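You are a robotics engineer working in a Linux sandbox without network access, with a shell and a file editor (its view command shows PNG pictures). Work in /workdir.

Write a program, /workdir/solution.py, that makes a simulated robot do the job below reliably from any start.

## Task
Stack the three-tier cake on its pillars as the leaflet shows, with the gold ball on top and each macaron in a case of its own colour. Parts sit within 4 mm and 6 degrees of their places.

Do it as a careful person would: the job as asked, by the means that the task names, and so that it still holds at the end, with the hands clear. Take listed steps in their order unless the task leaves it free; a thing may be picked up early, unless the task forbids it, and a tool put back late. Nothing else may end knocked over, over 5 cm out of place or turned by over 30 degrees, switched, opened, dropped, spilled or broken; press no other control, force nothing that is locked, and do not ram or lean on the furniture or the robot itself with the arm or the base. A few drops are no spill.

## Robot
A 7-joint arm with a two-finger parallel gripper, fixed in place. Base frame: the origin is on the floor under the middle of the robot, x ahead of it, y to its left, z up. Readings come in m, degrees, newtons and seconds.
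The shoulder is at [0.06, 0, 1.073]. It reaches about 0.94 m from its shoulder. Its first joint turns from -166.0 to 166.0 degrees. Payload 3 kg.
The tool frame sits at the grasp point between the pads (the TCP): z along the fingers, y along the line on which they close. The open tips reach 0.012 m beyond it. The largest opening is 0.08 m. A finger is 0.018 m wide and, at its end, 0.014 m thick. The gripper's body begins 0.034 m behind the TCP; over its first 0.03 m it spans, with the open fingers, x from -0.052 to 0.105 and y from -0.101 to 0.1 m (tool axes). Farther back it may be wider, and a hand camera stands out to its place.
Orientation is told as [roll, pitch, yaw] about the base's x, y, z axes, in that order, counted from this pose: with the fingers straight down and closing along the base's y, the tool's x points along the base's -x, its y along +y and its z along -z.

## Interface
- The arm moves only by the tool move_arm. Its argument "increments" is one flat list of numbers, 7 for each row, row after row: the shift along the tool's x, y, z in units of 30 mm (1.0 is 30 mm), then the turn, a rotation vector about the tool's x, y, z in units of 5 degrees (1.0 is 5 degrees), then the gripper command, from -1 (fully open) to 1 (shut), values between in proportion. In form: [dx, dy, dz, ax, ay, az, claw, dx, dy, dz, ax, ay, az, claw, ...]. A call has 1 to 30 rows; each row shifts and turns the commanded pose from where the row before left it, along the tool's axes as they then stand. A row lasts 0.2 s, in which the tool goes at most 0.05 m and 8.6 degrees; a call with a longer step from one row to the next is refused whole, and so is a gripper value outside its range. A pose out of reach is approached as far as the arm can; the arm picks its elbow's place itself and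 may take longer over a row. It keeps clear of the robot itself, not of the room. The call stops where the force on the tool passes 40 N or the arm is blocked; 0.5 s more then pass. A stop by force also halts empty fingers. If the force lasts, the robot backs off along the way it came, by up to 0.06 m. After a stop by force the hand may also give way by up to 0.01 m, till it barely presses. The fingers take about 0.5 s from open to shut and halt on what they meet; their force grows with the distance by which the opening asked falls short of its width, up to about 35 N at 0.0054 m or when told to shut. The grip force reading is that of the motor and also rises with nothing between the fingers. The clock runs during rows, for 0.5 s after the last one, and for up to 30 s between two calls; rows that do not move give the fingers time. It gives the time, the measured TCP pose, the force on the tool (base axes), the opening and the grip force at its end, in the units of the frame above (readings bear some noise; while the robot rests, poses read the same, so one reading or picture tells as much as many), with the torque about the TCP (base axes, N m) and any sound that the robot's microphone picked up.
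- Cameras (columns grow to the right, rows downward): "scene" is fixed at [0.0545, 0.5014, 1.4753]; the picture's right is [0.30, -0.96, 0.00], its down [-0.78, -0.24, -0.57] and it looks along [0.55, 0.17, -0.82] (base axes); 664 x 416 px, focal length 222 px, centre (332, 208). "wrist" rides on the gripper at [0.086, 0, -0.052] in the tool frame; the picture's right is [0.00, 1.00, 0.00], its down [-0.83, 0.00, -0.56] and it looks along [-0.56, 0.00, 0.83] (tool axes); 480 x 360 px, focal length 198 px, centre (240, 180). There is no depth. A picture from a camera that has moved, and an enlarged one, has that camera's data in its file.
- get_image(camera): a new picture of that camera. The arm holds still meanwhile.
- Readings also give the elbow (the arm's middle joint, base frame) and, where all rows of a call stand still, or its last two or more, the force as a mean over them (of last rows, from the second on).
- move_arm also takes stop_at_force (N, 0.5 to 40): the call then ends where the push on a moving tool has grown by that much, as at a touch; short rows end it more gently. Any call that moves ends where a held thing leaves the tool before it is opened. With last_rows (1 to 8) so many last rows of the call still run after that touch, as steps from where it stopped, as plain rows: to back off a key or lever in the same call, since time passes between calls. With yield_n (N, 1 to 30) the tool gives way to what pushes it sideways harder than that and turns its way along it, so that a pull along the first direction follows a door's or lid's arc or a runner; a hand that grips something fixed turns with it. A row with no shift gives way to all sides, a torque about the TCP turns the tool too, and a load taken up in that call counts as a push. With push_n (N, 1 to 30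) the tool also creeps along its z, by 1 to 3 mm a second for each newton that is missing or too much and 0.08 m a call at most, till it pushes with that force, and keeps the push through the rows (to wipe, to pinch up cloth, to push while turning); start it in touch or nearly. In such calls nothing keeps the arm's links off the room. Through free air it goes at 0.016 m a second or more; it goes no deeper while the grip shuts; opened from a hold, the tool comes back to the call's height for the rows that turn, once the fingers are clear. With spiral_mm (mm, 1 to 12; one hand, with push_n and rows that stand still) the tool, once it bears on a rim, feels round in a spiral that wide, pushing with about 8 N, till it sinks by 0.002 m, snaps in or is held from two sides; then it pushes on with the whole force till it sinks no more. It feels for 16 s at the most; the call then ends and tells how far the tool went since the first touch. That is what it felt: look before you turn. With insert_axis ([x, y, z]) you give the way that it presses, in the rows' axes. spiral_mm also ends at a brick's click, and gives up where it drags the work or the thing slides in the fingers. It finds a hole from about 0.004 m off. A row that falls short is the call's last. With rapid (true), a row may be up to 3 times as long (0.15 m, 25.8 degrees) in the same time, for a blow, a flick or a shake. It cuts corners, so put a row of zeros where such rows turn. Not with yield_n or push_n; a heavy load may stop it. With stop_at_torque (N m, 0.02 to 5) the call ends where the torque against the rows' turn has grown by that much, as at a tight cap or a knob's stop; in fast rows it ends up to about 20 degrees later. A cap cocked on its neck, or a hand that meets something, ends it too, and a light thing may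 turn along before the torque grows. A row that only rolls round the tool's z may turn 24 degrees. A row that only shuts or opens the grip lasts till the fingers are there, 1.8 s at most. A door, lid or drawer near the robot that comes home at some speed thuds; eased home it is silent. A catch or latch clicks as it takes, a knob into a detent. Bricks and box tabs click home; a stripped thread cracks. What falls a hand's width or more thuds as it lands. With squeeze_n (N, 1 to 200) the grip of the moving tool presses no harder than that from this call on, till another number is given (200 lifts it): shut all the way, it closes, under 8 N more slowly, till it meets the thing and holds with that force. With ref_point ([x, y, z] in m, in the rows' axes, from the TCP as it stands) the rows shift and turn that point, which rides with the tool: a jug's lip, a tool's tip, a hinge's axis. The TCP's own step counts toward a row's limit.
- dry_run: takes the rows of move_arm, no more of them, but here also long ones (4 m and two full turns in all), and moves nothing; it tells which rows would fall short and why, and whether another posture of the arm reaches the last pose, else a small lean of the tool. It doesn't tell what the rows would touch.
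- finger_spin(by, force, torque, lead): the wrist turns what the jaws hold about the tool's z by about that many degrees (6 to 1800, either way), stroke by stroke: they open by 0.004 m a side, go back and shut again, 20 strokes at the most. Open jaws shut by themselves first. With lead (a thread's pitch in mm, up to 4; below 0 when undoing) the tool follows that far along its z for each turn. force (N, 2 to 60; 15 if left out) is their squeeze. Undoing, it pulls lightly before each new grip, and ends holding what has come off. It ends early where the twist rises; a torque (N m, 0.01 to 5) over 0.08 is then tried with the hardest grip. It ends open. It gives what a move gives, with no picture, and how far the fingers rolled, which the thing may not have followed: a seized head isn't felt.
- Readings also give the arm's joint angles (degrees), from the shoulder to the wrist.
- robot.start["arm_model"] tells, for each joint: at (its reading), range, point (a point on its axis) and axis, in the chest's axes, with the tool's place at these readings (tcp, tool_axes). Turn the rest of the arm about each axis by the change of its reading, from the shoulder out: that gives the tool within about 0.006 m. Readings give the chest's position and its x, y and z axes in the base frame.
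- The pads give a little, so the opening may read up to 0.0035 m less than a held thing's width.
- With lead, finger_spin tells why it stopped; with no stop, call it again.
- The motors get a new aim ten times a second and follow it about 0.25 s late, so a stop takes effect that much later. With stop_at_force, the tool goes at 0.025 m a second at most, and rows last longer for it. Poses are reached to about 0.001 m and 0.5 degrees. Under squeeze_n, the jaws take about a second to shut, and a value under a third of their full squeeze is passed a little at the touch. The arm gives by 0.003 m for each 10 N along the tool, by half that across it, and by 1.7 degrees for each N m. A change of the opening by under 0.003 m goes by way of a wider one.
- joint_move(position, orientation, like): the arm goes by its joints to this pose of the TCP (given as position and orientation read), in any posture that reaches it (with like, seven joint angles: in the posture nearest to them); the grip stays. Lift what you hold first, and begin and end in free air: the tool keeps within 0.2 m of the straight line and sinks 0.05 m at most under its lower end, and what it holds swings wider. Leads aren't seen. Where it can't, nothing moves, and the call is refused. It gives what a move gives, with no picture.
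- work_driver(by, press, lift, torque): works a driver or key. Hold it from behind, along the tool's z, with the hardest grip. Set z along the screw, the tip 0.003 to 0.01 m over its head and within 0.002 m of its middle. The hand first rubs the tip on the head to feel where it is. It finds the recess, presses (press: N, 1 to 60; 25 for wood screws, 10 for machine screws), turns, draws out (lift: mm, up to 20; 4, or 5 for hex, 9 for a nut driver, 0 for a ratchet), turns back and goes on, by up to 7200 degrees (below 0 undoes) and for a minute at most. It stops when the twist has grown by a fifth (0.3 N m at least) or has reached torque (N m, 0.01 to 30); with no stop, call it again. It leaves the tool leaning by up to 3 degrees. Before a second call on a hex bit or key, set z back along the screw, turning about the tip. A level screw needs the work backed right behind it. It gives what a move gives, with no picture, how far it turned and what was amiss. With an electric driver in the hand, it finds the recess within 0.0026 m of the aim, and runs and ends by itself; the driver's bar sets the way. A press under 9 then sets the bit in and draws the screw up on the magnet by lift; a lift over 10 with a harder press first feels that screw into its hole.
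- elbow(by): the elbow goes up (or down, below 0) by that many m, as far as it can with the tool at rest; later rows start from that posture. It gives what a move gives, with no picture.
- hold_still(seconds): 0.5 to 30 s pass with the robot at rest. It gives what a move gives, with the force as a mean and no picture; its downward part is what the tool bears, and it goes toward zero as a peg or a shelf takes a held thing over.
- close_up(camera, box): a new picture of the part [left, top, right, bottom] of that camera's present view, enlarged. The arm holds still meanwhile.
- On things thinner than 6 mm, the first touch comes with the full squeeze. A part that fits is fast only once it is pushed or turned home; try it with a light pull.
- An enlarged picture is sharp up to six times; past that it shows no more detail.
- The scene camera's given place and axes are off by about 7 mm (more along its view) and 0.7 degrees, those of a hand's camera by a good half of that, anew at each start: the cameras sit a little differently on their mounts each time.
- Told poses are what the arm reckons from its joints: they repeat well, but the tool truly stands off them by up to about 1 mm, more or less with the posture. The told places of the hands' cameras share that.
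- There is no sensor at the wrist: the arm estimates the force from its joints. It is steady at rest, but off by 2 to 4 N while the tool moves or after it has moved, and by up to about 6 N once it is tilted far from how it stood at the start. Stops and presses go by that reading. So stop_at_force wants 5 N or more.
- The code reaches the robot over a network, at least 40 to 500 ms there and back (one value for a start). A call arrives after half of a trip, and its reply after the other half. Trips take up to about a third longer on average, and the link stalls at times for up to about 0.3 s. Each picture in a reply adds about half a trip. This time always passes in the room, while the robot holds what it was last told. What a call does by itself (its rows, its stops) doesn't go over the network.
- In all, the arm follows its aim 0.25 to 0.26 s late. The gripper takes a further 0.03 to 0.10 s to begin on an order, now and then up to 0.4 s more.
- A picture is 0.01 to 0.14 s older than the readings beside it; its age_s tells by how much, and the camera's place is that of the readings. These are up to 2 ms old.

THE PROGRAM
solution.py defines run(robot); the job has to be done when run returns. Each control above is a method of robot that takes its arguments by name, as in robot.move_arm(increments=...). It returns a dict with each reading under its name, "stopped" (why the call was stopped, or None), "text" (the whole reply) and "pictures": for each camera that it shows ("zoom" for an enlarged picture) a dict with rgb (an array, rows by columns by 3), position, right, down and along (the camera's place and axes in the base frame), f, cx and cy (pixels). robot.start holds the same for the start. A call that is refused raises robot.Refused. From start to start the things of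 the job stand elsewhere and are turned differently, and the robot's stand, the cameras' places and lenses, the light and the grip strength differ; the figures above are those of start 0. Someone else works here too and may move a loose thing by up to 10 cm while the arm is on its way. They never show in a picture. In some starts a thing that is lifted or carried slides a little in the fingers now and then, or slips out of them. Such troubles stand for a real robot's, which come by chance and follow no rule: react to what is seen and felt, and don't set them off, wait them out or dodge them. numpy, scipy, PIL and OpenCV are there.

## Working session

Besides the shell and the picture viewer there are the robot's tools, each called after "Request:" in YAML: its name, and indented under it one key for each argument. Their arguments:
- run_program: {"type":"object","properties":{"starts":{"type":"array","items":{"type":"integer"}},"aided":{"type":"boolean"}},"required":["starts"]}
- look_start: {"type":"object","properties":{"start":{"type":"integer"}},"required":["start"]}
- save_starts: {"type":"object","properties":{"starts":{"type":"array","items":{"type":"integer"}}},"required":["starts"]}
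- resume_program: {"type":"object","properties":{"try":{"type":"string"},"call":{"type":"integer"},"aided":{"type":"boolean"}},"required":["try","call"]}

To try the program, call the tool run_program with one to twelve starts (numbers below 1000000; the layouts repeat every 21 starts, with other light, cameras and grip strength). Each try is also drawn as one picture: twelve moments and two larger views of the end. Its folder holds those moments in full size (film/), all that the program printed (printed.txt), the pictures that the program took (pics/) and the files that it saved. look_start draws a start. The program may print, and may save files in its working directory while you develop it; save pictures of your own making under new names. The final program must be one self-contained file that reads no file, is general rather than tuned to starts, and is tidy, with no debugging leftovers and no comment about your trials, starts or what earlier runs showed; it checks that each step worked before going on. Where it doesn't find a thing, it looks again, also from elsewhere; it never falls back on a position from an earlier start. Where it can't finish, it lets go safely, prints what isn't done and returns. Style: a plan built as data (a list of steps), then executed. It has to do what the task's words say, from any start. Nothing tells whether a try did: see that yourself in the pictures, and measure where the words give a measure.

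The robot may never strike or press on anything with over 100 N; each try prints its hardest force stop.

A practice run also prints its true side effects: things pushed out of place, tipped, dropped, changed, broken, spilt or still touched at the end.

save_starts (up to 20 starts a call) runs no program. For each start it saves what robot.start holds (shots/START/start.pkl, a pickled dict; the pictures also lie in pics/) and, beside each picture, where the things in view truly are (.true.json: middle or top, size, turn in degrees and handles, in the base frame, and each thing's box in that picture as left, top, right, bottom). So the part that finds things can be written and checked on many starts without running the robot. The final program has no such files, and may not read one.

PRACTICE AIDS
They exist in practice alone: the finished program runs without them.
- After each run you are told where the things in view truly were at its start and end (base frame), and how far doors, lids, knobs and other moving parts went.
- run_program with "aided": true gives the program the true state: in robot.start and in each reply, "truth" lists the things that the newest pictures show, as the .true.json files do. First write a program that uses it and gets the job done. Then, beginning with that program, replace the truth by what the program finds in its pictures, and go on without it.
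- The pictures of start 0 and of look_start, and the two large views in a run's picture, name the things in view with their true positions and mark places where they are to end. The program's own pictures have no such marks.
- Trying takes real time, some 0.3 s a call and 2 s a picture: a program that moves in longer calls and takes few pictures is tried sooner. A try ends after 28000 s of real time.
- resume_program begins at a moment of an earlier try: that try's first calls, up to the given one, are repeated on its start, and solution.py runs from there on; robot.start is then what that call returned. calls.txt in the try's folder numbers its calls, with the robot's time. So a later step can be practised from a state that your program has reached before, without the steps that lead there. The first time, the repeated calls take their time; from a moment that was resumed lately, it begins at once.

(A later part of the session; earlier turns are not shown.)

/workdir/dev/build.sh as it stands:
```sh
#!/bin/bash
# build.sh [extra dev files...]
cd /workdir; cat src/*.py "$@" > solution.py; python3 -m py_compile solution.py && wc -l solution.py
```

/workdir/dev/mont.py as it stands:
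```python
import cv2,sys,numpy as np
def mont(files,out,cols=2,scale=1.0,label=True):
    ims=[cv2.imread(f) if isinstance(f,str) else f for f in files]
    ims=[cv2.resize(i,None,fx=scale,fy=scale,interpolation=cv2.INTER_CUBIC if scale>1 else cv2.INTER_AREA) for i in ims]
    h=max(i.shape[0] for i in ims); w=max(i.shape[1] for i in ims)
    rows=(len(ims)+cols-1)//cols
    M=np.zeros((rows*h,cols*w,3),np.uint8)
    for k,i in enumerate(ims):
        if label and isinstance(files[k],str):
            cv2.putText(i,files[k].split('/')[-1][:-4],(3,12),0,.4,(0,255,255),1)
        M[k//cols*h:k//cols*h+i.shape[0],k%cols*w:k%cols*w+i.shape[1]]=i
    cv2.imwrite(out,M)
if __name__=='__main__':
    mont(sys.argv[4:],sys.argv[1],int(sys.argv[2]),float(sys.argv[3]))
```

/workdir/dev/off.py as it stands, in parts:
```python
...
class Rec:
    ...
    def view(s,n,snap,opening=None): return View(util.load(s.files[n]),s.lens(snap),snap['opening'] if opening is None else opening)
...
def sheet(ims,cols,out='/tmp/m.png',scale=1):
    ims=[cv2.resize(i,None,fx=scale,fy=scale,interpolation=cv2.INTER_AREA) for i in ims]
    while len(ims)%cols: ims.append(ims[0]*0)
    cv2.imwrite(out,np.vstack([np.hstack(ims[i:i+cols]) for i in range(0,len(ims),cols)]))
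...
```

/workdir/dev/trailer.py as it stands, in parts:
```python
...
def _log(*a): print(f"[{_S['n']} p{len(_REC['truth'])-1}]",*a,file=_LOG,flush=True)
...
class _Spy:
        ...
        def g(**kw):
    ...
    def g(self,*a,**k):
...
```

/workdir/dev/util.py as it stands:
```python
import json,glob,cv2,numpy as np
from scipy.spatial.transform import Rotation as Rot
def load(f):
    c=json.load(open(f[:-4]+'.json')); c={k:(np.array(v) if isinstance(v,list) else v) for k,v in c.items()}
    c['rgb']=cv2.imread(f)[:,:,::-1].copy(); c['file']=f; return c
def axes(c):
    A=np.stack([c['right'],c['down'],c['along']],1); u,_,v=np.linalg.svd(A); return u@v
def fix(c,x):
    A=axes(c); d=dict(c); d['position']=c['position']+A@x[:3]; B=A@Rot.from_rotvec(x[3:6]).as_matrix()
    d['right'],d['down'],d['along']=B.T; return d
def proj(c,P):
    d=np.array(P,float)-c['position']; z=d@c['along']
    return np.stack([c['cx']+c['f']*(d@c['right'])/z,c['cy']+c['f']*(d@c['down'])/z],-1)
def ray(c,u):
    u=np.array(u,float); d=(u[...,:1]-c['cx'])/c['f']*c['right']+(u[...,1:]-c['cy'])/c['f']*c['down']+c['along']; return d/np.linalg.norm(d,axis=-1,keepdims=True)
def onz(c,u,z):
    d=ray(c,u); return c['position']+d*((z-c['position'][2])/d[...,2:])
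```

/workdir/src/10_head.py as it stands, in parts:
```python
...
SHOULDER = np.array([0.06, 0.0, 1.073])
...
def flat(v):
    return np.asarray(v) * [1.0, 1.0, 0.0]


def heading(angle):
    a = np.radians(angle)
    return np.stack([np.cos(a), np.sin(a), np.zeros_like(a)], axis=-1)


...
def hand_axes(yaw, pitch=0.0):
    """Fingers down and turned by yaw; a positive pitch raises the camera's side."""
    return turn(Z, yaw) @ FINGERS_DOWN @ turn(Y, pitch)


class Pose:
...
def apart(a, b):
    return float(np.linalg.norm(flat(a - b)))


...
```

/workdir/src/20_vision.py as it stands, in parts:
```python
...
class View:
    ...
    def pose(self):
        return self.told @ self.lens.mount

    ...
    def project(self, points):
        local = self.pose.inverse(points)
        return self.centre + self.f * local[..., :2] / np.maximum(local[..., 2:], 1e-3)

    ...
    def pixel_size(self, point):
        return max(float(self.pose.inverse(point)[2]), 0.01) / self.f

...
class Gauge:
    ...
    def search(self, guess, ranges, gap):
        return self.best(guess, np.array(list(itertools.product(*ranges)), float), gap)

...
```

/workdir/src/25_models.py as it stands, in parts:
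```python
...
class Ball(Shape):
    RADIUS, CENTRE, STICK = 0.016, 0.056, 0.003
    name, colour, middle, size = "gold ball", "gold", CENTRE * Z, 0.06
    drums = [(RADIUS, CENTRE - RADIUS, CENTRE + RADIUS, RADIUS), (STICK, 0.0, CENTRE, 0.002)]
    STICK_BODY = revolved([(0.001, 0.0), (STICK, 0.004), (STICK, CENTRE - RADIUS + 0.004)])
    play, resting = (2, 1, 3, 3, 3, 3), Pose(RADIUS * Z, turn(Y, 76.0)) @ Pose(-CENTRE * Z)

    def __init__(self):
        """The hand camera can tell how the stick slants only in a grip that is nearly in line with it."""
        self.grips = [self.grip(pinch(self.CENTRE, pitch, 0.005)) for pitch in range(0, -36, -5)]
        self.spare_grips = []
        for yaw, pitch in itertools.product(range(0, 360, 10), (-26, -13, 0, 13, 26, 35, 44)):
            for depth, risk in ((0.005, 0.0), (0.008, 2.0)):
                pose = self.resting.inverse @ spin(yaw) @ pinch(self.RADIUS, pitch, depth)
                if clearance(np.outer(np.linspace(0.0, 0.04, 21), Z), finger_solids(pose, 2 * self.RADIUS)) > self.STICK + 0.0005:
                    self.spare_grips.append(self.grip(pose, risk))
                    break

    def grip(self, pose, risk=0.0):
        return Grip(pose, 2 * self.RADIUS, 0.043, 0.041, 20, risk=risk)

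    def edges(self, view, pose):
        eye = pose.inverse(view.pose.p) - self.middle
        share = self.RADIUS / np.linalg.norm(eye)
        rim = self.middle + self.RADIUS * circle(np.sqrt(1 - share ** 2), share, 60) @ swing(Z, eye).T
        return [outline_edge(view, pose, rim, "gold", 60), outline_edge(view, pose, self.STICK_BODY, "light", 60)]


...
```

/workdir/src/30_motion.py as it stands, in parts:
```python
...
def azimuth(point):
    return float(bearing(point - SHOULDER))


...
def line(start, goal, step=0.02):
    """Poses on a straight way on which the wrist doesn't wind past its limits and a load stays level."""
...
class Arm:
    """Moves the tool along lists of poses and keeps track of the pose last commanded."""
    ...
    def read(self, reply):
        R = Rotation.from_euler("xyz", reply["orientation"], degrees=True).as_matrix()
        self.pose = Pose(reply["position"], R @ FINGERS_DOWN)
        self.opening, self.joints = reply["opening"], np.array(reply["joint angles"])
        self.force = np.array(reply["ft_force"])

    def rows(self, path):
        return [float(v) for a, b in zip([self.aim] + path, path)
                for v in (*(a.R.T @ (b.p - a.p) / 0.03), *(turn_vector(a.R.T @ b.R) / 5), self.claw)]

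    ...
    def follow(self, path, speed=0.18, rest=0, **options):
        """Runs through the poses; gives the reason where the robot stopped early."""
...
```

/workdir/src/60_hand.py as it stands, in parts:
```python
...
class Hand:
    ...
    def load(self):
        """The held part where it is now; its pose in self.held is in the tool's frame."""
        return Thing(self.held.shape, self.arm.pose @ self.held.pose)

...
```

```bash
cd /workdir; cat dev/x_elbow.py; cat runs/018_start0/log.txt | cut -c1-220 | head -40; for s in 21 22 26 27 29 30; do echo $s $(grep -c joint_move runs/019_start$s/calls.txt) $(grep -c " elbow" runs/019_start$s/calls.txt) $(grep -c "dry:" runs/019_start$s/log.txt); done; grep -h "dry:" runs/019_start{21,22,26,27,29,30}/log.txt | cut -c1-230 | head -20
```

```text
def _run(robot):
    arm=Arm(robot)
    def show(tag,r):
        P=Postures([arm.pose]); e=np.array(r['elbow'])
        _log(tag,'t',r['time_s'],'q',np.array(r['joint angles']).round(),'model',P.angles[0].round(),'elbow',(e*1e3).round(),'stop',r['stopped'])
    def P(r,az,z,yaw,pitch): return Pose(flat(SHOULDER)+r*heading(az)+z*Z,hand_axes(az+yaw,pitch))
    goals=[P(.5,60,1.1,0,0),P(.6,20,1.05,170,0),P(.7,30,1.0,-90,0),P(.6,90,1.05,120,25),P(.6,10,1.0,180,40),P(.75,20,.95,90,-20),P(.55,50,1.1,0,-30),P(.55,10,.95,60,30)]
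    for fix in (False,True):
        for g in goals:
            path=line(arm.aim,g)
            if not arm.can_follow(path): _log('cannot'); continue
            h=len(path)//2
            arm.follow(path[:h]); show('half',_S['last'])
            arm.follow(path[h:]); show('goal',_S['last'])
            if fix:
                try:
                    r=robot.elbow(by=0.3); p0=arm.pose; arm.read(r); show('  elbow',r); _log('   tool moved',p0.gap(arm.pose),'aim gap',arm.aim.gap(arm.pose),r['text'][:150].replace('\n','|') if g is goals[0] else '')
                    arm.follow([arm.aim],rest=2); _log('   after rest',arm.aim.gap(arm.pose))
                except robot.Refused as e: _log('refused',e)
[2 p-1] half t 2.4 q [ 16. -32.  14. 150.   8.  62.  -5.] model [ 31. -31.  -0. 149.  -0.  62.   2.] elbow [ -42.   -8. 1383.] stop None
[3 p-1] goal t 5.0 q [ 28. -11.  30. 125.   6.  65.  -4.] model [ 60. -10.  -0. 125.  -0.  65.   0.] elbow [  48.   41. 1397.] stop None
[5 p-1] half t 7.8 q [ 24.  -5.  14. 124.   1.  61. -88.] model [ 38.  -5.  -0. 124.   0.  62. -87.] elbow [  98.   38. 1395.] stop None
[6 p-1] goal t 10.6 q [  14.   10.    6.  109.   -1.   61. -170.] model [  20.   10.    0.  109.    0.   61. -171.] elbow [ 189.   42. 1370.] stop None
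[8 p-1] half t 15.0 q [ 28.  19.  -2.  99.   1.  61. -40.] model [ 25.  19.   0.  99.  -0.  62. -40.] elbow [ 224.   81. 1344.] stop None
[9 p-1] goal t 19.2 q [ 44.  32. -18.  86.  10.  64.  84.] model [30. 30.  0. 86. -0. 64. 90.] elbow [ 244.  145. 1301.] stop None
[11 p-1] half t 23.6 q [ 51.  12.   7. 108.  -5.  72. -12.] model [ 57.  12.   0. 107.  -3.  72. -13.] elbow [ 145.  120. 1365.] stop None
[12 p-1] goal t 28.2 q [ 65.   7.  31. 118. -35.  51. -94.] model [ 95.   5.   0. 118. -30.  50. -97.] elbow [  67.  115. 1379.] stop None
[14 p-1] half t 31.4 q [  49.  -20.    3.  155.  -44.   22. -111.] model [  52.  -20.   -0.  155.  -43.   23. -112.] elbow [  38.  -19. 1398.] stop None
[15 p-1] goal t 35.0 q [   5.    7.    1.  139.  -23.   -6. -161.] model [  10.    6.    0.  140.    2.   -6. -181.] elbow [ 180.   12. 1377.] stop None
[17 p-1] half t 37.4 q [  26.   24.  -10.  103.   -4.   47. -130.] model [  17.   23.    0.  102.  -10.   48. -127.] elbow [ 248.   75. 1329.] stop None
[18 p-1] goal t 39.8 q [  17.   46.   -3.   69.   24.   69. -104.] model [  15.   45.    0.   69.   21.   69. -103.] elbow [ 332.   81. 1236.] stop None
[20 p-1] half t 42.3 q [ 31.  12.  -3. 116.  31.  41. -75.] model [ 29.  11.   0. 116.  30.  41. -74.] elbow [ 185.   71. 1366.] stop None
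[21 p-1] goal t 44.7 q [ 36. -13.  14. 139.   7.  23.  -5.] model [ 50. -13.  -0. 139.   0.  23.  -0.] elbow [  55.   21. 1399.] stop None
[23 p-1] half t 46.9 q [ 29.  -3.   2. 129.   1.  53. -30.] model [ 31.  -3.  -0. 129.   1.  53. -29.] elbow [ 116.   34. 1393.] stop None
[24 p-1] goal t 49.1 q [ 25.  19.  -9. 111. -22.  70. -42.] model [ 17.  19.   0. 111. -25.  72. -40.] elbow [ 228.   66. 1345.] stop None
[26 p-1] half t 51.5 q [ 34.  -2.   2. 126.  -8.  69. -25.] model [ 37.  -2.  -0. 126.  -8.  70. -25.] elbow [ 117.   42. 1392.] stop None
[27 p-1] goal t 53.9 q [ 44. -10.  15. 125.   3.  64.  -2.] model [ 60.  -9.  -0. 125.  -0.  65.   0.] elbow [  63.   33. 1398.] stop None
[28 p-1]   elbow t 54.7 q [ 44. -10.  15. 125.   3.  64.  -2.] model [ 60.  -9.  -0. 125.   0.  65.   0.] elbow [  63.   33. 1398.] stop None
[28 p-1]    tool moved (0.00014142135623729392, 0.10000000000000002) aim gap (0.0005354399483497139, 0.19518915751181773) time_s: 54.7|position: [0.3102, 0.4335, 1.0995]|orientation: [0.1, -0.1, 59.8]|ft_force: [-0.2, 1.
[29 p-1]    after rest (0.00045416568043774643, 0.1463918681338607)
[31 p-1] half t 58.7 q [ 38.  -5.  -0. 124.   0.  61. -87.] model [ 38.  -5.  -0. 124.   0.  62. -87.] elbow [ 102.   33. 1395.] stop None
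[32 p-1] goal t 61.5 q [  27.   10.   -8.  109.    1.   61. -171.] model [  20.   10.    0.  108.   -0.   62. -170.] elbow [ 185.   52. 1370.] stop None
[33 p-1]   elbow t 62.4 q [  27.   10.   -8.  109.    1.   61. -171.] model [  20.   10.    0.  109.   -0.   62. -170.] elbow [ 185.   52. 1370.] stop None
[33 p-1]    tool moved (0.00017320508075686865, 0.17325543476925956) aim gap (0.0009590625333322816, 0.2873040183531092) 
[34 p-1]    after rest (0.0007192968999992646, 0.21547801376483172)
[36 p-1] half t 67.5 q [ 43.  20. -21.  99.   8.  62. -50.] model [ 25.  19.   0.  99.   0.  62. -45.] elbow [ 212.  104. 1343.] stop None
[37 p-1] goal t 71.9 q [ 58.  36. -36.  85.  22.  66.  78.] model [30. 30.  0. 86. -0. 64. 90.] elbow [ 229.  175. 1291.] stop None
[38 p-1]   elbow t 72.9 q [ 54.  34. -31.  85.  18.  66.  80.] model [30. 30.  0. 86. -0. 64. 90.] elbow [ 233.  165. 1295.] stop None
[38 p-1]    tool moved (0.0007549834435270947, 0.10000000000000096) aim gap (0.0004622095519888993, 0.2610076344574734) 
[39 p-1]    after rest (0.0001693244764597706, 0.19575572584310313)
[41 p-1] half t 78.5 q [ 62.  12.  -5. 108.  -2.  72. -13.] model [ 57.  12.   0. 107.  -3.  72. -13.] elbow [ 136.  127. 1364.] stop None
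[42 p-1] goal t 83.1 q [ 75.   6.  20. 118. -33.  50. -95.] model [ 95.   5.   0. 118. -30.  50. -97.] elbow [  61.  114. 1379.] stop None
[43 p-1]   elbow t 84.0 q [ 75.   6.  20. 118. -33.  50. -95.] model [ 95.   5.   0. 118. -30.  50. -97.] elbow [  61.  114. 1379.] stop None
[43 p-1]    tool moved (0.0004242640687119275, 0.09999999999999226) aim gap (0.0008735702604826587, 0.16606445961163835) 
[44 p-1]    after rest (0.0006551776953619258, 0.12454834470872955)
[46 p-1] half t 88.5 q [  58.  -20.   -7.  154.  -49.   24. -108.] model [  52.  -20.   -0.  155.  -43.   23. -112.] elbow [  53.  -30. 1398.] stop None
[47 p-1] goal t 91.8 q [   4.    7.    2.  139.  -22.   -6. -162.] model [  10.    6.    0.  140.   -1.   -6. -179.] elbow [ 181.   11. 1376.] stop None
[48 p-1]   elbow t 92.7 q [   4.    7.    2.  139.  -22.   -6. -161.] model [  10.    6.    0.  140.   -0.   -6. -180.] elbow [ 180.   11. 1376.] stop None
[48 p-1]    tool moved (0.000519615242270622, 0.0) aim gap (0.0005541628472524531, 0.06339273265212107) 
21 6 3 0
22 3 3 4
26 8 4 0
27 7 4 0
29 7 2 0
30 4 0 0
[44 p13]    dry: would fall short: row 1, 2, 3, 4, 6, 10, 14, 15, 16, 17 (row 1: joint 4 at its end (1 is at the shoulder); short by 0.004 m and 0.0 degrees; another posture of the arm reaches the last pose)
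[45 p13]    dry: would fall short: row 1, 2, 3, 4, 5, 6, 7, 8, 9, 11, 14, 18, 19, 20, 21, 22, 23, 24, 25, 26 (row 1: joint 4 at its end (1 is at the shoulder); short by 0.004 m and 0.0 degrees; another posture of the 
[46 p13]    dry: would fall short: row 1, 2, 3, 4, 6, 10, 14, 15, 16, 17 (row 1: joint 4 at its end (1 is at the shoulder); short by 0.004 m and 0.0 degrees; another posture of the arm reaches the last pose)
[47 p13]    dry: would fall short: row 1, 2, 3, 4, 5, 6, 7, 8, 9, 11, 14, 18, 19, 20, 21, 22, 23, 24, 25, 26 (row 1: joint 4 at its end (1 is at the shoulder); short by 0.004 m and 0.0 degrees; another posture of the 
```

```bash
cd /workdir; python3 - <<'E'
import glob,json,numpy as np,pickle,re
seen={}
for f in sorted(glob.glob('runs/*/pics/000_scene.json'))+sorted(glob.glob('shots/*/pics/000_scene.json')):
    s=int(re.search(r'(?:start|shots/)(\d+)',f).group(1)); j=json.load(open(f)); seen[s]=np.round(j['position'],2).tolist()
print(sorted(seen.items()))
E
grep -c "measure_held" runs/01[2-9]*/log.txt | awk -F: '{s+=$2} END{print "held measures",s}'; grep -H "left the tool" runs/01[2-9]*/log.txt | cut -c1-90
echo; grep -h "measure_held" runs/01[2-9]*/log.txt | python3 -c "
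import sys,re,numpy as np
for l in sys.stdin:
    m=re.search(r'open ([\d.]+) .*err \[(.*?)\]',l)
    if m and float(m.group(1))>10:
        e=np.array(m.group(2).split(),float)
        if np.abs(e).max()>4: print(l.strip()[:170])
" | head -30
```

```text
[(0, [0.05, 0.5, 1.48]), (1, [0.22, 0.5, 1.47]), (2, [0.4, -0.49, 1.48]), (3, [0.4, -0.64, 1.32]), (4, [0.22, -0.49, 1.48]), (5, [0.4, -0.49, 1.48]), (6, [0.4, -0.5, 1.48]), (7, [0.4, -0.64, 1.32]), (8, [0.4, 0.5, 1.47]), (9, [0.05, 0.5, 1.47]), (21, [0.05, 0.5, 1.47]), (22, [0.05, 0.65, 1.31]), (23, [0.05, 0.5, 1.31]), (24, [0.4, -0.49, 1.48]), (26, [0.4, -0.49, 1.48]), (27, [0.05, 0.5, 1.47]), (29, [0.4, -0.49, 1.48]), (30, [0.4, -0.49, 1.32])]
held measures 708
runs/012_start0/log.txt:[356 p100]    stopped: stopped in row 8: the held thing left the t
runs/012_start0/log.txt:[378 p106]    stopped: stopped in row 3: the held thing left the t
runs/012_start1/log.txt:[328 p90]    stopped: stopped in row 8: the held thing left the to
runs/012_start1/log.txt:[347 p95]    stopped: stopped in row 8: the held thing left the to
runs/012_start4/log.txt:[344 p93]    stopped: stopped in row 8: the held thing left the to
runs/012_start4/log.txt:[363 p98]    stopped: stopped in row 8: the held thing left the to
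runs/012_start5/log.txt:[345 p97]    stopped: stopped in row 8: the held thing left the to
runs/012_start5/log.txt:[364 p102]    stopped: stopped in row 8: the held thing left the t
runs/012_start5/log.txt:[383 p107]    stopped: stopped in row 8: the held thing left the t
runs/012_start6/log.txt:[344 p98]    stopped: stopped in row 7: the held thing left the to
runs/012_start6/log.txt:[363 p103]    stopped: stopped in row 8: the held thing left the t
runs/012_start6/log.txt:[382 p108]    stopped: stopped in row 8: the held thing left the t
runs/012_start7/log.txt:[328 p89]    stopped: stopped in row 3: the held thing left the to
runs/012_start7/log.txt:[350 p95]    stopped: stopped in row 3: the held thing left the to
runs/012_start7/log.txt:[369 p100]    stopped: stopped in row 8: the held thing left the t
runs/012_start8/log.txt:[328 p90]    stopped: stopped in row 8: the held thing left the to
runs/012_start9/log.txt:[348 p95]    stopped: stopped in row 8: the held thing left the to
runs/012_start9/log.txt:[370 p101]    stopped: stopped in row 4: the held thing left the t
runs/014_start3/log.txt:[151 p38]    stopped: stopped in row 7: the held thing left the to
runs/015_start1/log.txt:[397 p103]    stopped: stopped in row 21: the held thing left the 
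runs/015_start3/log.txt:[209 p57]    stopped: stopped in row 21: the held thing left the t
runs/015_start3/log.txt:[209 p57] travel TROUBLE Trouble the arm was stopped: stopped in r
runs/015_start3/log.txt:[209 p57] TROUBLE Trouble the arm was stopped: stopped in row 21: 
runs/015_start5/log.txt:[384 p99]    stopped: stopped in row 4: the held thing left the to
runs/015_start5/log.txt:[412 p105]    stopped: stopped in row 1: the held thing left the t
runs/015_start5/log.txt:[437 p110]    stopped: stopped in row 4: the held thing left the t
runs/015_start7/log.txt:[385 p99]    stopped: stopped in row 8: the held thing left the to
runs/016_start1/log.txt:[142 p30]    stopped: stopped in row 5: the held thing left the to
runs/017_start0/log.txt:[666 p168]    stopped: stopped in row 8: the held thing left the t
runs/017_start1/log.txt:[751 p193]    stopped: stopped in row 9: the held thing left the t
runs/017_start1/log.txt:[820 p209]    stopped: stopped in row 7: the held thing left the t
runs/017_start3/log.txt:[299 p80]    stopped: stopped in row 11: the held thing left the t
runs/019_start21/log.txt:[396 p116]    stopped: stopped in row 7: the held thing left the 
runs/019_start21/log.txt:[509 p147]    stopped: stopped in row 7: the held thing left the 

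[178 p54] measure_held [1.0, 1.0] open 39.8 in hand [0.2 0.6 9.6] axis [-10.7   0.2] err [ 274.7 -491.2   33.5] tilt 0.5/0 (0.1)
[181 p55] measure_held [1.0, 1.0] open 39.8 in hand [0.  0.4 9.6] axis [-10.1   0.2] err [ -61.3 -226.    96. ] tilt 0.5/0 (0.1)
[82 p25] measure_held [1.0, 1.0] open 39.7 in hand [ 0.5  1.3 10.1] axis [22.6 -0.1] err [-37.5 -86.5  43.1] tilt 6.9/0 (0.1)
[85 p26] measure_held [0.84, 0.84] open 39.7 in hand [-0.3  0.4 10.3] axis [24.1  0.2] err [-84.8 344.3 103.1] tilt 1.8/0 (0.1)
[189 p57] measure_held [1.0, 1.0] open 39.9 in hand [-0.3  0.5  8.8] axis [-0.1  0.3] err [ 362.9 -444.8   32.1] tilt 0.4/0 (0.1)
[192 p58] measure_held [1.0, 1.0] open 39.9 in hand [ 0.7 -0.5  8.1] axis [0.4 0.2] err [ -62.1 -226.3   97.5] tilt 0.5/0 (0.1)
[162 p46] measure_held [0.98, 0.98] open 40.3 in hand [-3.1 -0.6 10.1] axis [22.   0.2] err [ 332.4 -458.2   32. ] tilt 0.4/0 (0.1)
[166 p47] measure_held [0.88, 0.88] open 40.3 in hand [-3.3  0.4 11. ] axis [22.9 -0.3] err [ -59.6 -226.4   94.7] tilt 1.1/0 (0.1)
[160 p46] measure_held [1.0, 1.0] open 40.3 in hand [-4.9 -0.4 10.5] axis [32.4  0.1] err [ 445.1 -317.9   34.7] tilt 2.8/0 (0.1)
[164 p47] measure_held [0.8, 0.8] open 40.0 in hand [-7.   1.1 11.2] axis [33.8  0.1] err [ -59.3 -227.7   96.2] tilt 1.6/0 (0.1)
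[216 p61] measure_held [0.79, 0.8] open 15.5 in hand [ 1.3 -0.3 43.9] axis [-0.8  0.6] err [ 0.6 -0.1 -4.8] tilt 0.7/0 (0.1)
[82 p25] measure_held [1.0, 1.0] open 40.0 in hand [-4.   1.  10.8] axis [20.4  0.3] err [-167.  -166.5   45.3] tilt 1.0/0 (0.1)
[85 p26] measure_held [0.85, 0.85] open 40.0 in hand [-3.5 -0.2 10.5] axis [19.4  0.3] err [-383.1  387.4  109.3] tilt 1.2/0 (0.1)
[292 p84] measure_held [0.75, 0.84] open 15.4 in hand [ 0.7 -0.4 43.7] axis [0.4 0.4] err [-1.1  0.4 -4.8] tilt 1.0/1 (0.2)
[320 p91] measure_held [0.79, 0.83] open 15.4 in hand [ 0.9 -0.8 43.4] axis [1.7 0.2] err [ 0.2 -0.8 -4.7] tilt 0.7/0 (0.2)
[82 p25] measure_held [1.0, 1.0] open 40.0 in hand [-3.2 -0.4  9.6] axis [21.5  0.1] err [-264.7   79.9   45.8] tilt 0.5/0 (0.1)
[85 p26] measure_held [0.86, 0.86] open 40.0 in hand [-2.8 -1.  10.7] axis [21.8  0.3] err [-262.8  460.   105.2] tilt 0.3/0 (0.1)
[232 p70] measure_held [0.8, 0.8] open 15.3 in hand [ 1.4  0.8 43.3] axis [0.9 0. ] err [ 0.3 -0.2 -4.5] tilt 1.0/0 (0.2)
[235 p71] measure_held [0.85, 0.74] open 15.3 in hand [ 1.4  0.6 43.4] axis [ 1.6 -0.1] err [ 0.2  0.4 -4.6] tilt 0.6/1 (0.1)
[291 p85] measure_held [0.85, 0.72] open 15.4 in hand [ 1.9 -0.3 43. ] axis [3.2 0.4] err [-0.2 -0.1 -4.1] tilt 1.0/2 (0.2)
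[164 p48] measure_held [0.92, 0.99] open 41.1 in hand [0.4 0.7 9.3] axis [-19.5   7.1] err [ 261.6 -404.9   35.6] tilt 17.7/0 (0.2)
[167 p49] measure_held [1.0, 1.0] open 41.1 in hand [ 0.5 -0.3  9.3] axis [-19.1   8.1] err [ -56.7 -227.2   96.2] tilt 1.0/0 (0.1)
[272 p76] measure_held [0.78, 0.79] open 15.3 in hand [ 0.4  0.5 44.6] axis [0.1 0.1] err [-0.8  0.6 -4.3] tilt 0.7/0 (0.2)
[82 p25] measure_held [1.0, 1.0] open 39.9 in hand [-3.5  0.7 10.8] axis [22.6 -0.1] err [-88.8 109.6  52.8] tilt 0.7/0 (0.1)
[85 p26] measure_held [0.84, 0.84] open 39.9 in hand [-5.7  0.2 11.6] axis [23.9  0. ] err [-216.7  488.8  108.2] tilt 1.4/0 (0.1)
[278 p78] measure_held [0.75, 0.79] open 15.3 in hand [ 1.1  0.3 53.4] axis [5.1 0.1] err [ -0.7   1.8 -14.4] tilt 4.0/0 (0.1)
[282 p79] measure_held [0.69, 0.66] open 15.3 in hand [ 0.1 -0.6 54.2] axis [4.8 0.4] err [  2.1   1.4 -14.4] tilt 0.3/4 (0.2)
[182 p50] measure_held [0.99, 0.99] open 40.2 g10.1 in hand [ 0.7  0.7 10. ] axis [-10.6  -0.2] err [ 276.8 -490.1   33.2] tilt 0.5/0 (0.1)
[185 p51] measure_held [1.0, 1.0] open 40.2 g9.6 in hand [ 0.1  0.2 10. ] axis [-10.1  -0.2] err [ -59.6 -225.9   96.3] tilt 0.4/0 (0.1)
[652 p166] measure_held [0.73, 0.64] open 30.4 g12.7 in hand [-3.3 -0.5  9.7] axis [16.1  0.6] err [  5.4  19.5 -10.7] tilt 34.6/72 (0.2)
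```

```bash
cd /workdir; ls runs/019_start23/film | head -20; python3 -c "
import cv2,glob,numpy as np
a=cv2.imread(sorted(glob.glob('runs/019_start23/film/*'))[0]); b=cv2.imread('runs/019_start23/pics/000_scene.png'); print(a.shape)
h=480; f=lambda i:cv2.resize(i,(int(i.shape[1]*h/i.shape[0]),h))
cv2.imwrite('/tmp/m.png',np.hstack([f(a),f(b)]))"
```

```text
00_0s.png
01_0s.png
02_0s.png
03_0s.png
04_0s.png
05_0s.png
06_0s.png
07_0s.png
08_0s.png
09_0s.png
10_0s.png
11_0s.png
(400, 640, 3)
```

View /tmp/m.png

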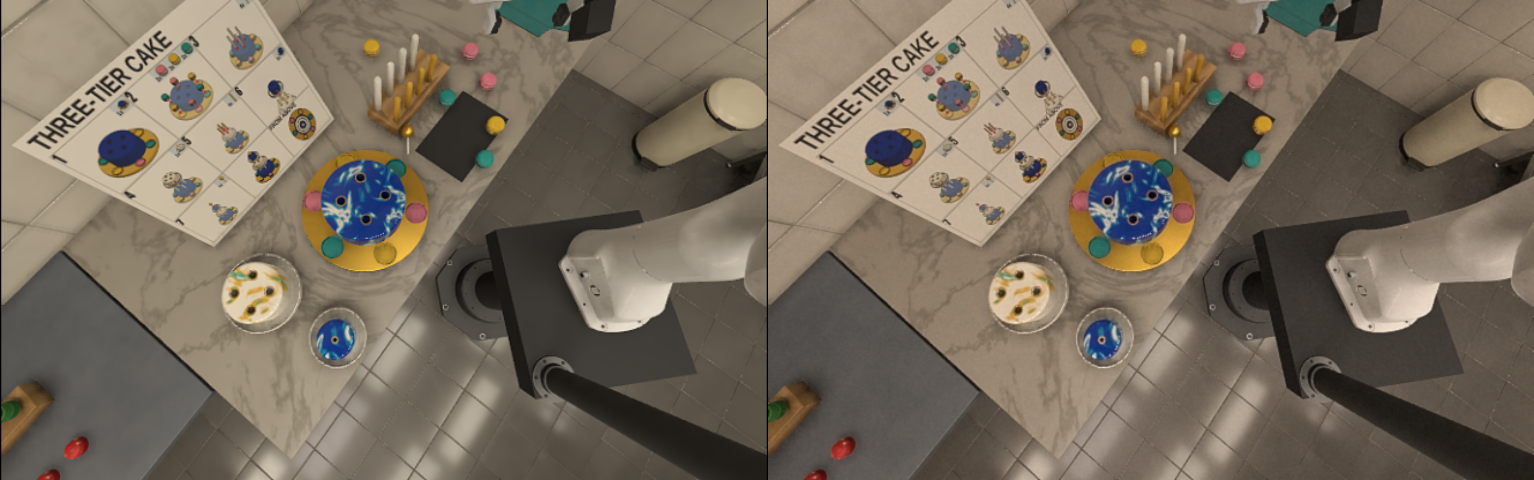

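```bash
cd /workdir; grep -B3 -A1 "left the tool" runs/019_start21/log.txt | cut -c1-190; echo; grep -B3 -A1 "left the tool" runs/015_start3/log.txt runs/016_start1/log.txt -h| cut -c1-190; echo; sed -n '390,397p;504,510p' runs/019_start21/calls.txt; grep -h "dry:" runs/017_start9/log.txt | cut -c1-250 | head -3
```

```text
[386 p115] remeasure short pillar True [0.92, 0.92] err [-0.8 -2.  -0.1] tilt 0.9/0 (0.1)
[386 p115] choose_grips 6 [578.5 290.7 824.2] r 0.59 q [  24.    1.   17. -181.] lean 24 (0.1)
[390 p116] remeasure short pillar True [0.95, 0.97] err [-0.2 -1.7 -0.2] tilt 0.2/0 (0.2)
[396 p116]    stopped: stopped in row 7: the held thing left the tool; the commanded pose is now the measured one [0.9, -0.4, -0.1]
[416 p123] DROP short pillar share 0.54 at [283.4  76.6  95.8] -> (array([281.8,  78. ,  51.7]), 0)
--
[503 p147]    stopped: stopped in row 11: the force on the tool changed by as much as was asked; the commanded pose now lies on the r [-1.8, 1.4, 2.5]
[503 p147] reach_for 0.78 F [-1.8  1.4  2.5] (0.4)
[507 p147] grasp [-30.3 548.4 771.6] r 0.56 q [ 103.  -42.   35. -142.] lean 23 real q [107.2, 33.4, -4.6, 120.6, -38.8, 33.3, -144.0] open 5.8 (0.5)
[509 p147]    stopped: stopped in row 7: the held thing left the tool; the commanded pose is now the measured one [0.0, 1.5, 2.1]
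[530 p154] DROP top tier share 0.47 at [-297.5 -122.5   76.1] -> (array([-297.3, -112.2,   29.7]), 0)

[196 p55] choose_grips 6 [863.9 -11.  763.3] r 0.80 twist 136 lean 19 (0.3)
[200 p56] remeasure pink macaron True [1.0, 1.0] err [ 331.5 -457.4  -11.1] tilt 0.7/0 (0.1)
[207 p57] measure_held [1.0, 1.0] open 40.3 g11.4 in hand [-2.8 -0.4 10.8] axis [21.2  0. ] err [ 331.2 -456.7   32.3] tilt 0.5/0 (0.1)
[209 p57]    stopped: stopped in row 21: the held thing left the tool; the commanded pose is now the measured one [-1.0, -0.1, 2.1]
[209 p57] travel TROUBLE Trouble the arm was stopped: stopped in row 21: the held thing left the tool; the commanded pose is now the measured one
[209 p57] TROUBLE Trouble the arm was stopped: stopped in row 21: the held thing left the tool; the commanded pose is now the measured one
[209 p57] == pink macaron into case 5
--
[120 p26] == 30 0.014 0 0.0025 0 | TROUBLE moved
[127 p29] remeasure middle tier True [0.86, 0.86] err [-0.8  0.9  0.3] tilt 0.1/0 dyaw -0.2 (0.3)
[131 p30] remeasure middle tier True [0.83, 0.79] err [-0.6  1.   0.8] tilt 0.2/0 dyaw -0.3 (0.5)
[142 p30]    stopped: stopped in row 5: the held thing left the tool; the commanded pose is now the measured one [-2.1, -0.6, 0.3]
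[145 p30] == 33 0.0145 0 0.0025 0 | touch False 2.1 F[ 1.5 -1.7  3.9] w13.0 | soft o11.3 g9.2 z775 t1 | shut o10.4 g21.1 z777 t3 | lift o11.3 g20.6 z776 t3 | lift2 o12.5 g20.4 z781 t10 | awa

390 528.1 s close_up
391 529.3 s move_arm
392 532.6 s move_arm
393 533.8 s move_arm
394 535.3 s move_arm
395 536.8 s move_arm
396 539.0 s move_arm
397 540.2 s move_arm
504 688.8 s move_arm
505 689.9 s move_arm
506 691.4 s move_arm
507 692.9 s move_arm
508 694.6 s move_arm
509 697.1 s move_arm
510 698.2 s move_arm
[457 p115]    dry: would fall short: row 7, 8, 9, 10 (row 7: the arm would meet the robot's body; short by 0.007 m and 0.0 degrees; another posture of the arm reaches the last pose)
[458 p115]    dry: would fall short: row 7, 8, 9, 10 (row 7: the arm would meet the robot's body; short by 0.008 m and 0.0 degrees; another posture of the arm reaches the last pose)
[459 p115]    dry: would fall short: row 7, 8, 9, 10 (row 7: the arm would meet the robot's body; short by 0.009 m and 0.0 degrees; another posture of the arm reaches the last pose)
```

```bash
cd /workdir; cat > dev/x_cam.py <<'E'

def _run(robot):
    arm=Arm(robot); cam=np.array(robot.start['pictures']['scene']['position']); az=azimuth(cam); r=apart(cam,SHOULDER)
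    def P(r,az,z,yaw,pitch): return Pose(flat(SHOULDER)+r*heading(az)+z*Z,hand_axes(az+yaw,pitch))
    def dry(g):
        path=line(arm.aim,g); picks=np.unique(np.linspace(0,len(path)-1,30).round().astype(int))
        _log('dry',g.p*1e3,robot.dry_run(increments=arm.rows([path[k] for k in picks]))['text'][:300].replace('\n','|'))
    arm.follow(line(arm.aim,P(r,az-40,1.12,0,0)))
    dry(P(r,az,1.12,0,0)); dry(P(r,az+20,1.12,0,0)); dry(P(r+.1,az,1.0,0,0))
    arm.follow(line(arm.aim,P(.62,az-45,1.3,100,-50))); robot.get_image(camera='wrist')
    arm.follow(line(arm.aim,P(r,az-40,1.12,0,0)))
    for a in range(-35,11,5):
        s=arm.follow(line(arm.aim,P(r,az+a,1.12,0,0)),.025,stop_at_force=6); _log(a,s,arm.pose.p*1e3,arm.force)
        if a%15==0: robot.get_image(camera='scene')
        if s: break
E
dev/build.sh dev/trailer.py dev/x_cam.py
```

```text
2000 solution.py
```

Request:
run_program:
  starts: [23]
  aided: true

```text
start 23: the program ran to its end; ended at 39 s after 20 calls; force stops 0; side effects: none; picture: runs/020_start23/film.png
truly, at the start (base frame, m): middle tier middle [0.093, 0.749, 0.774], turned -140.0 degrees; top tier middle [-0.018, 0.598, 0.77], turned -64.0 degrees; long pillar middle [0.499, 0.445, 0.801], turned 135.0 degrees; long pillar middle [0.531, 0.412, 0.801], turned 135.0 degrees; long pillar middle [0.564, 0.38, 0.801], turned 135.0 degrees; long pillar middle [0.596, 0.347, 0.801], turned 135.0 degrees; short pillar middle [0.46, 0.407, 0.792], turned 135.0 degrees; short pillar middle [0.493, 0.374, 0.792], turned 135.0 degrees; short pillar middle [0.525, 0.342, 0.792], turned 135.0 degrees; short pillar middle [0.558, 0.309, 0.792], turned 135.0 degrees; chocolate ball middle [0.414, 0.384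, 0.751], turned -91.0 degrees; teal macaron middle [0.335, 0.21, 0.755], turned -54.0 degrees; yellow macaron middle [0.419, 0.165, 0.757], turned 92.0 degrees; pink macaron middle [0.55, 0.152, 0.752], turned -131.0 degrees; teal macaron middle [0.515, 0.267, 0.753], turned 34.0 degrees; yellow macaron middle [0.694, 0.437, 0.752], turned 78.0 degrees
truly, at the end (base frame, m): middle tier middle [0.093, 0.749, 0.774], turned -140.0 degrees; top tier middle [-0.018, 0.598, 0.77], turned -64.0 degrees; long pillar middle [0.499, 0.445, 0.801], turned 135.0 degrees; long pillar middle [0.531, 0.412, 0.801], turned 135.0 degrees; long pillar middle [0.564, 0.38, 0.801], turned 135.0 degrees; long pillar middle [0.596, 0.347, 0.801], turned 135.0 degrees; short pillar middle [0.46, 0.407, 0.792], turned 135.0 degrees; short pillar middle [0.493, 0.374, 0.792], turned 135.0 degrees; short pillar middle [0.525, 0.342, 0.792], turned 135.0 degrees; short pillar middle [0.558, 0.309, 0.792], turned 135.0 degrees; chocolate ball middle [0.414, 0.384, 0.751], turned -91.0 degrees; teal macaron middle [0.335, 0.21, 0.755], turned -54.0 degrees; yellow macaron middle [0.419, 0.165, 0.757], turned 92.0 degrees; pink macaron middle [0.55, 0.152, 0.752], turned -131.0 degrees; teal macaron middle [0.515, 0.267, 0.753], turned 34.0 degrees; yellow macaron middle [0.694, 0.437, 0.752], turned 78.0 degrees
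```

```bash
cd /workdir; cut -c1-260 runs/020_start23/log.txt; python3 -c "
import cv2,glob,numpy as np
fs=[f for f in sorted(glob.glob('runs/020_start23/pics/*.png')) if '000' not in f]
ims=[cv2.resize(cv2.imread(f),(480,340)) for f in fs][:6]
while len(ims)<6: ims.append(ims[0]*0)
cv2.imwrite('/tmp/m.png',np.vstack([np.hstack(ims[:3]),np.hstack(ims[3:])]))"
```

```text
[2 p-1] dry [  51.7  499.8 1120. ] every row is in reach
[3 p-1] dry [-118.7  466.8 1120. ] every row is in reach
[4 p-1] dry [  50.   599.8 1000. ] every row is in reach
[8 p0] -35 None [ 339.6  413.9 1120.1] [-1.1  0.5  1.4]
[9 p0] -30 None [ 302.8  436.7 1120.1] [ 0.  -0.2  0.3]
[11 p1] -25 None [ 263.7  456.4 1120.4] [-0.5 -0.6  1.7]
[12 p1] -20 None [ 223.5  472.3 1120.2] [-0.5  0.1  1.3]
[13 p1] -15 None [ 182.1  484.5 1120.2] [-0.5  1.   1.2]
[15 p2] -10 None [ 139.4  493.5 1120.2] [-0.8 -0.6  1.1]
[16 p2] -5 None [  95.1  499.3 1120.1] [-0.9 -0.2  1.7]
[17 p2] 0 None [  51.5  499.9 1120.4] [-0.2  0.2  1.6]
[19 p3] 5 None [   8.5  497.  1120.6] [-0.7  0.4  1.5]
[20 p3] 10 None [ -34.2  491.2 1120.7] [-0.7 -0.6  0.8]
[20 p3] end real 39 cpu 1
```

View /tmp/m.png

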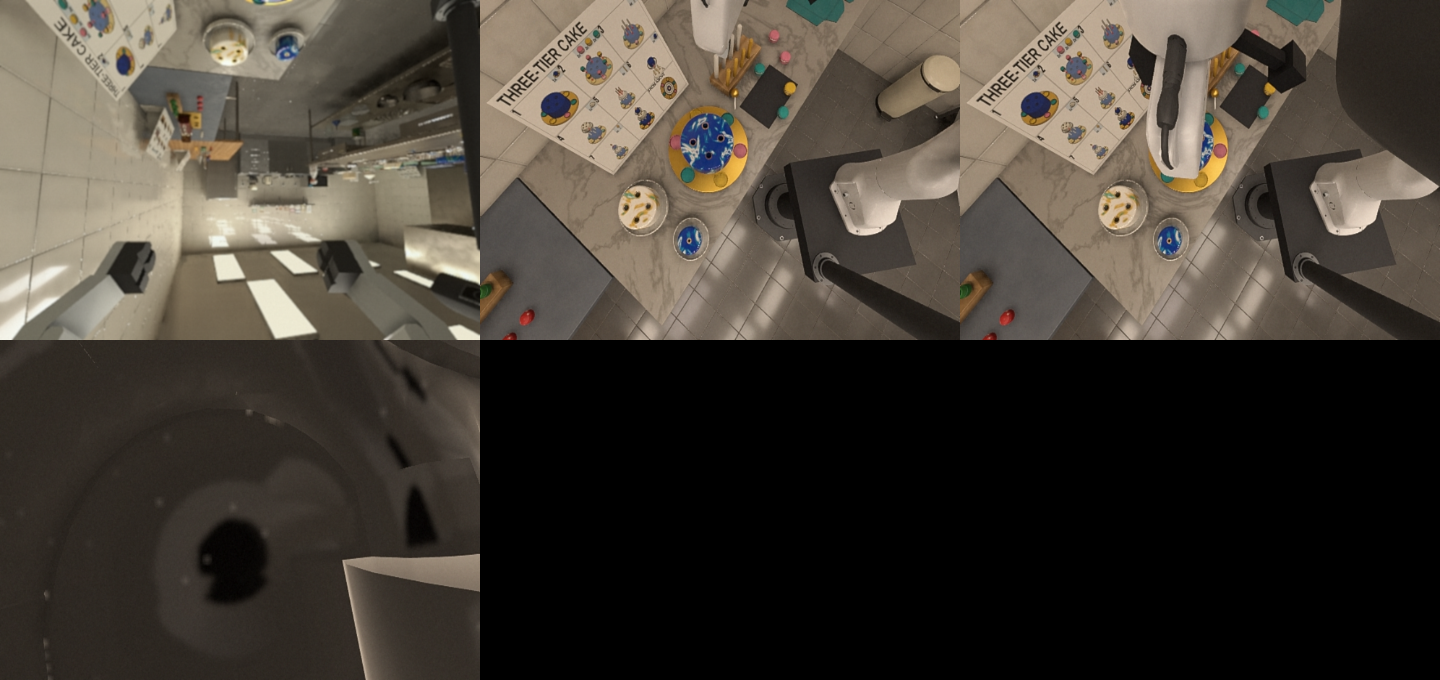

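```bash
cd /workdir
cat > dev/drops.py <<'E'
exec(open('/workdir/dev/off.py').read())
def drops(names=None):
    for s in (21,22,26,27,29,30):
        R=Rec(f'/workdir/runs/019_start{s}')
        for k,it in enumerate(i for i in R.items if i['name']=='drop'):
            if 'true' in it and .7<it['true']['centre'][2]<1 and (names is None or it['shape'] in names): yield f'{s}.{k}',R,it
def crop(view,c,half=.09,out=160):
    u=view.project(np.array(c)); h=half/view.pixel_size(np.array(c))
    M=np.float32([[2*h/out,0,u[0]-h],[0,2*h/out,u[1]-h]])
    return cv2.warpAffine(np.uint8(view.rgb[:,:,::-1]),M,(out,out),flags=cv2.INTER_CUBIC|cv2.WARP_INVERSE_MAP)
E
cat > /tmp/t.py <<'E'
exec(open('/workdir/dev/drops.py').read())
ims=[]
for tag,R,it in drops(('long pillar','short pillar','gold ball')):
    im=crop(R.view(it['wide'][0],it['before'],.08),it['true']['centre'],.085,170)
    cv2.putText(im,f"{tag} {it['shape'][0]} t{it['true']['tilt']}",(2,12),0,.42,(0,0,255),1); ims.append(im)
print(len(ims)); sheet(ims,9)
E
python3 /tmp/t.py
```

```text
49
```

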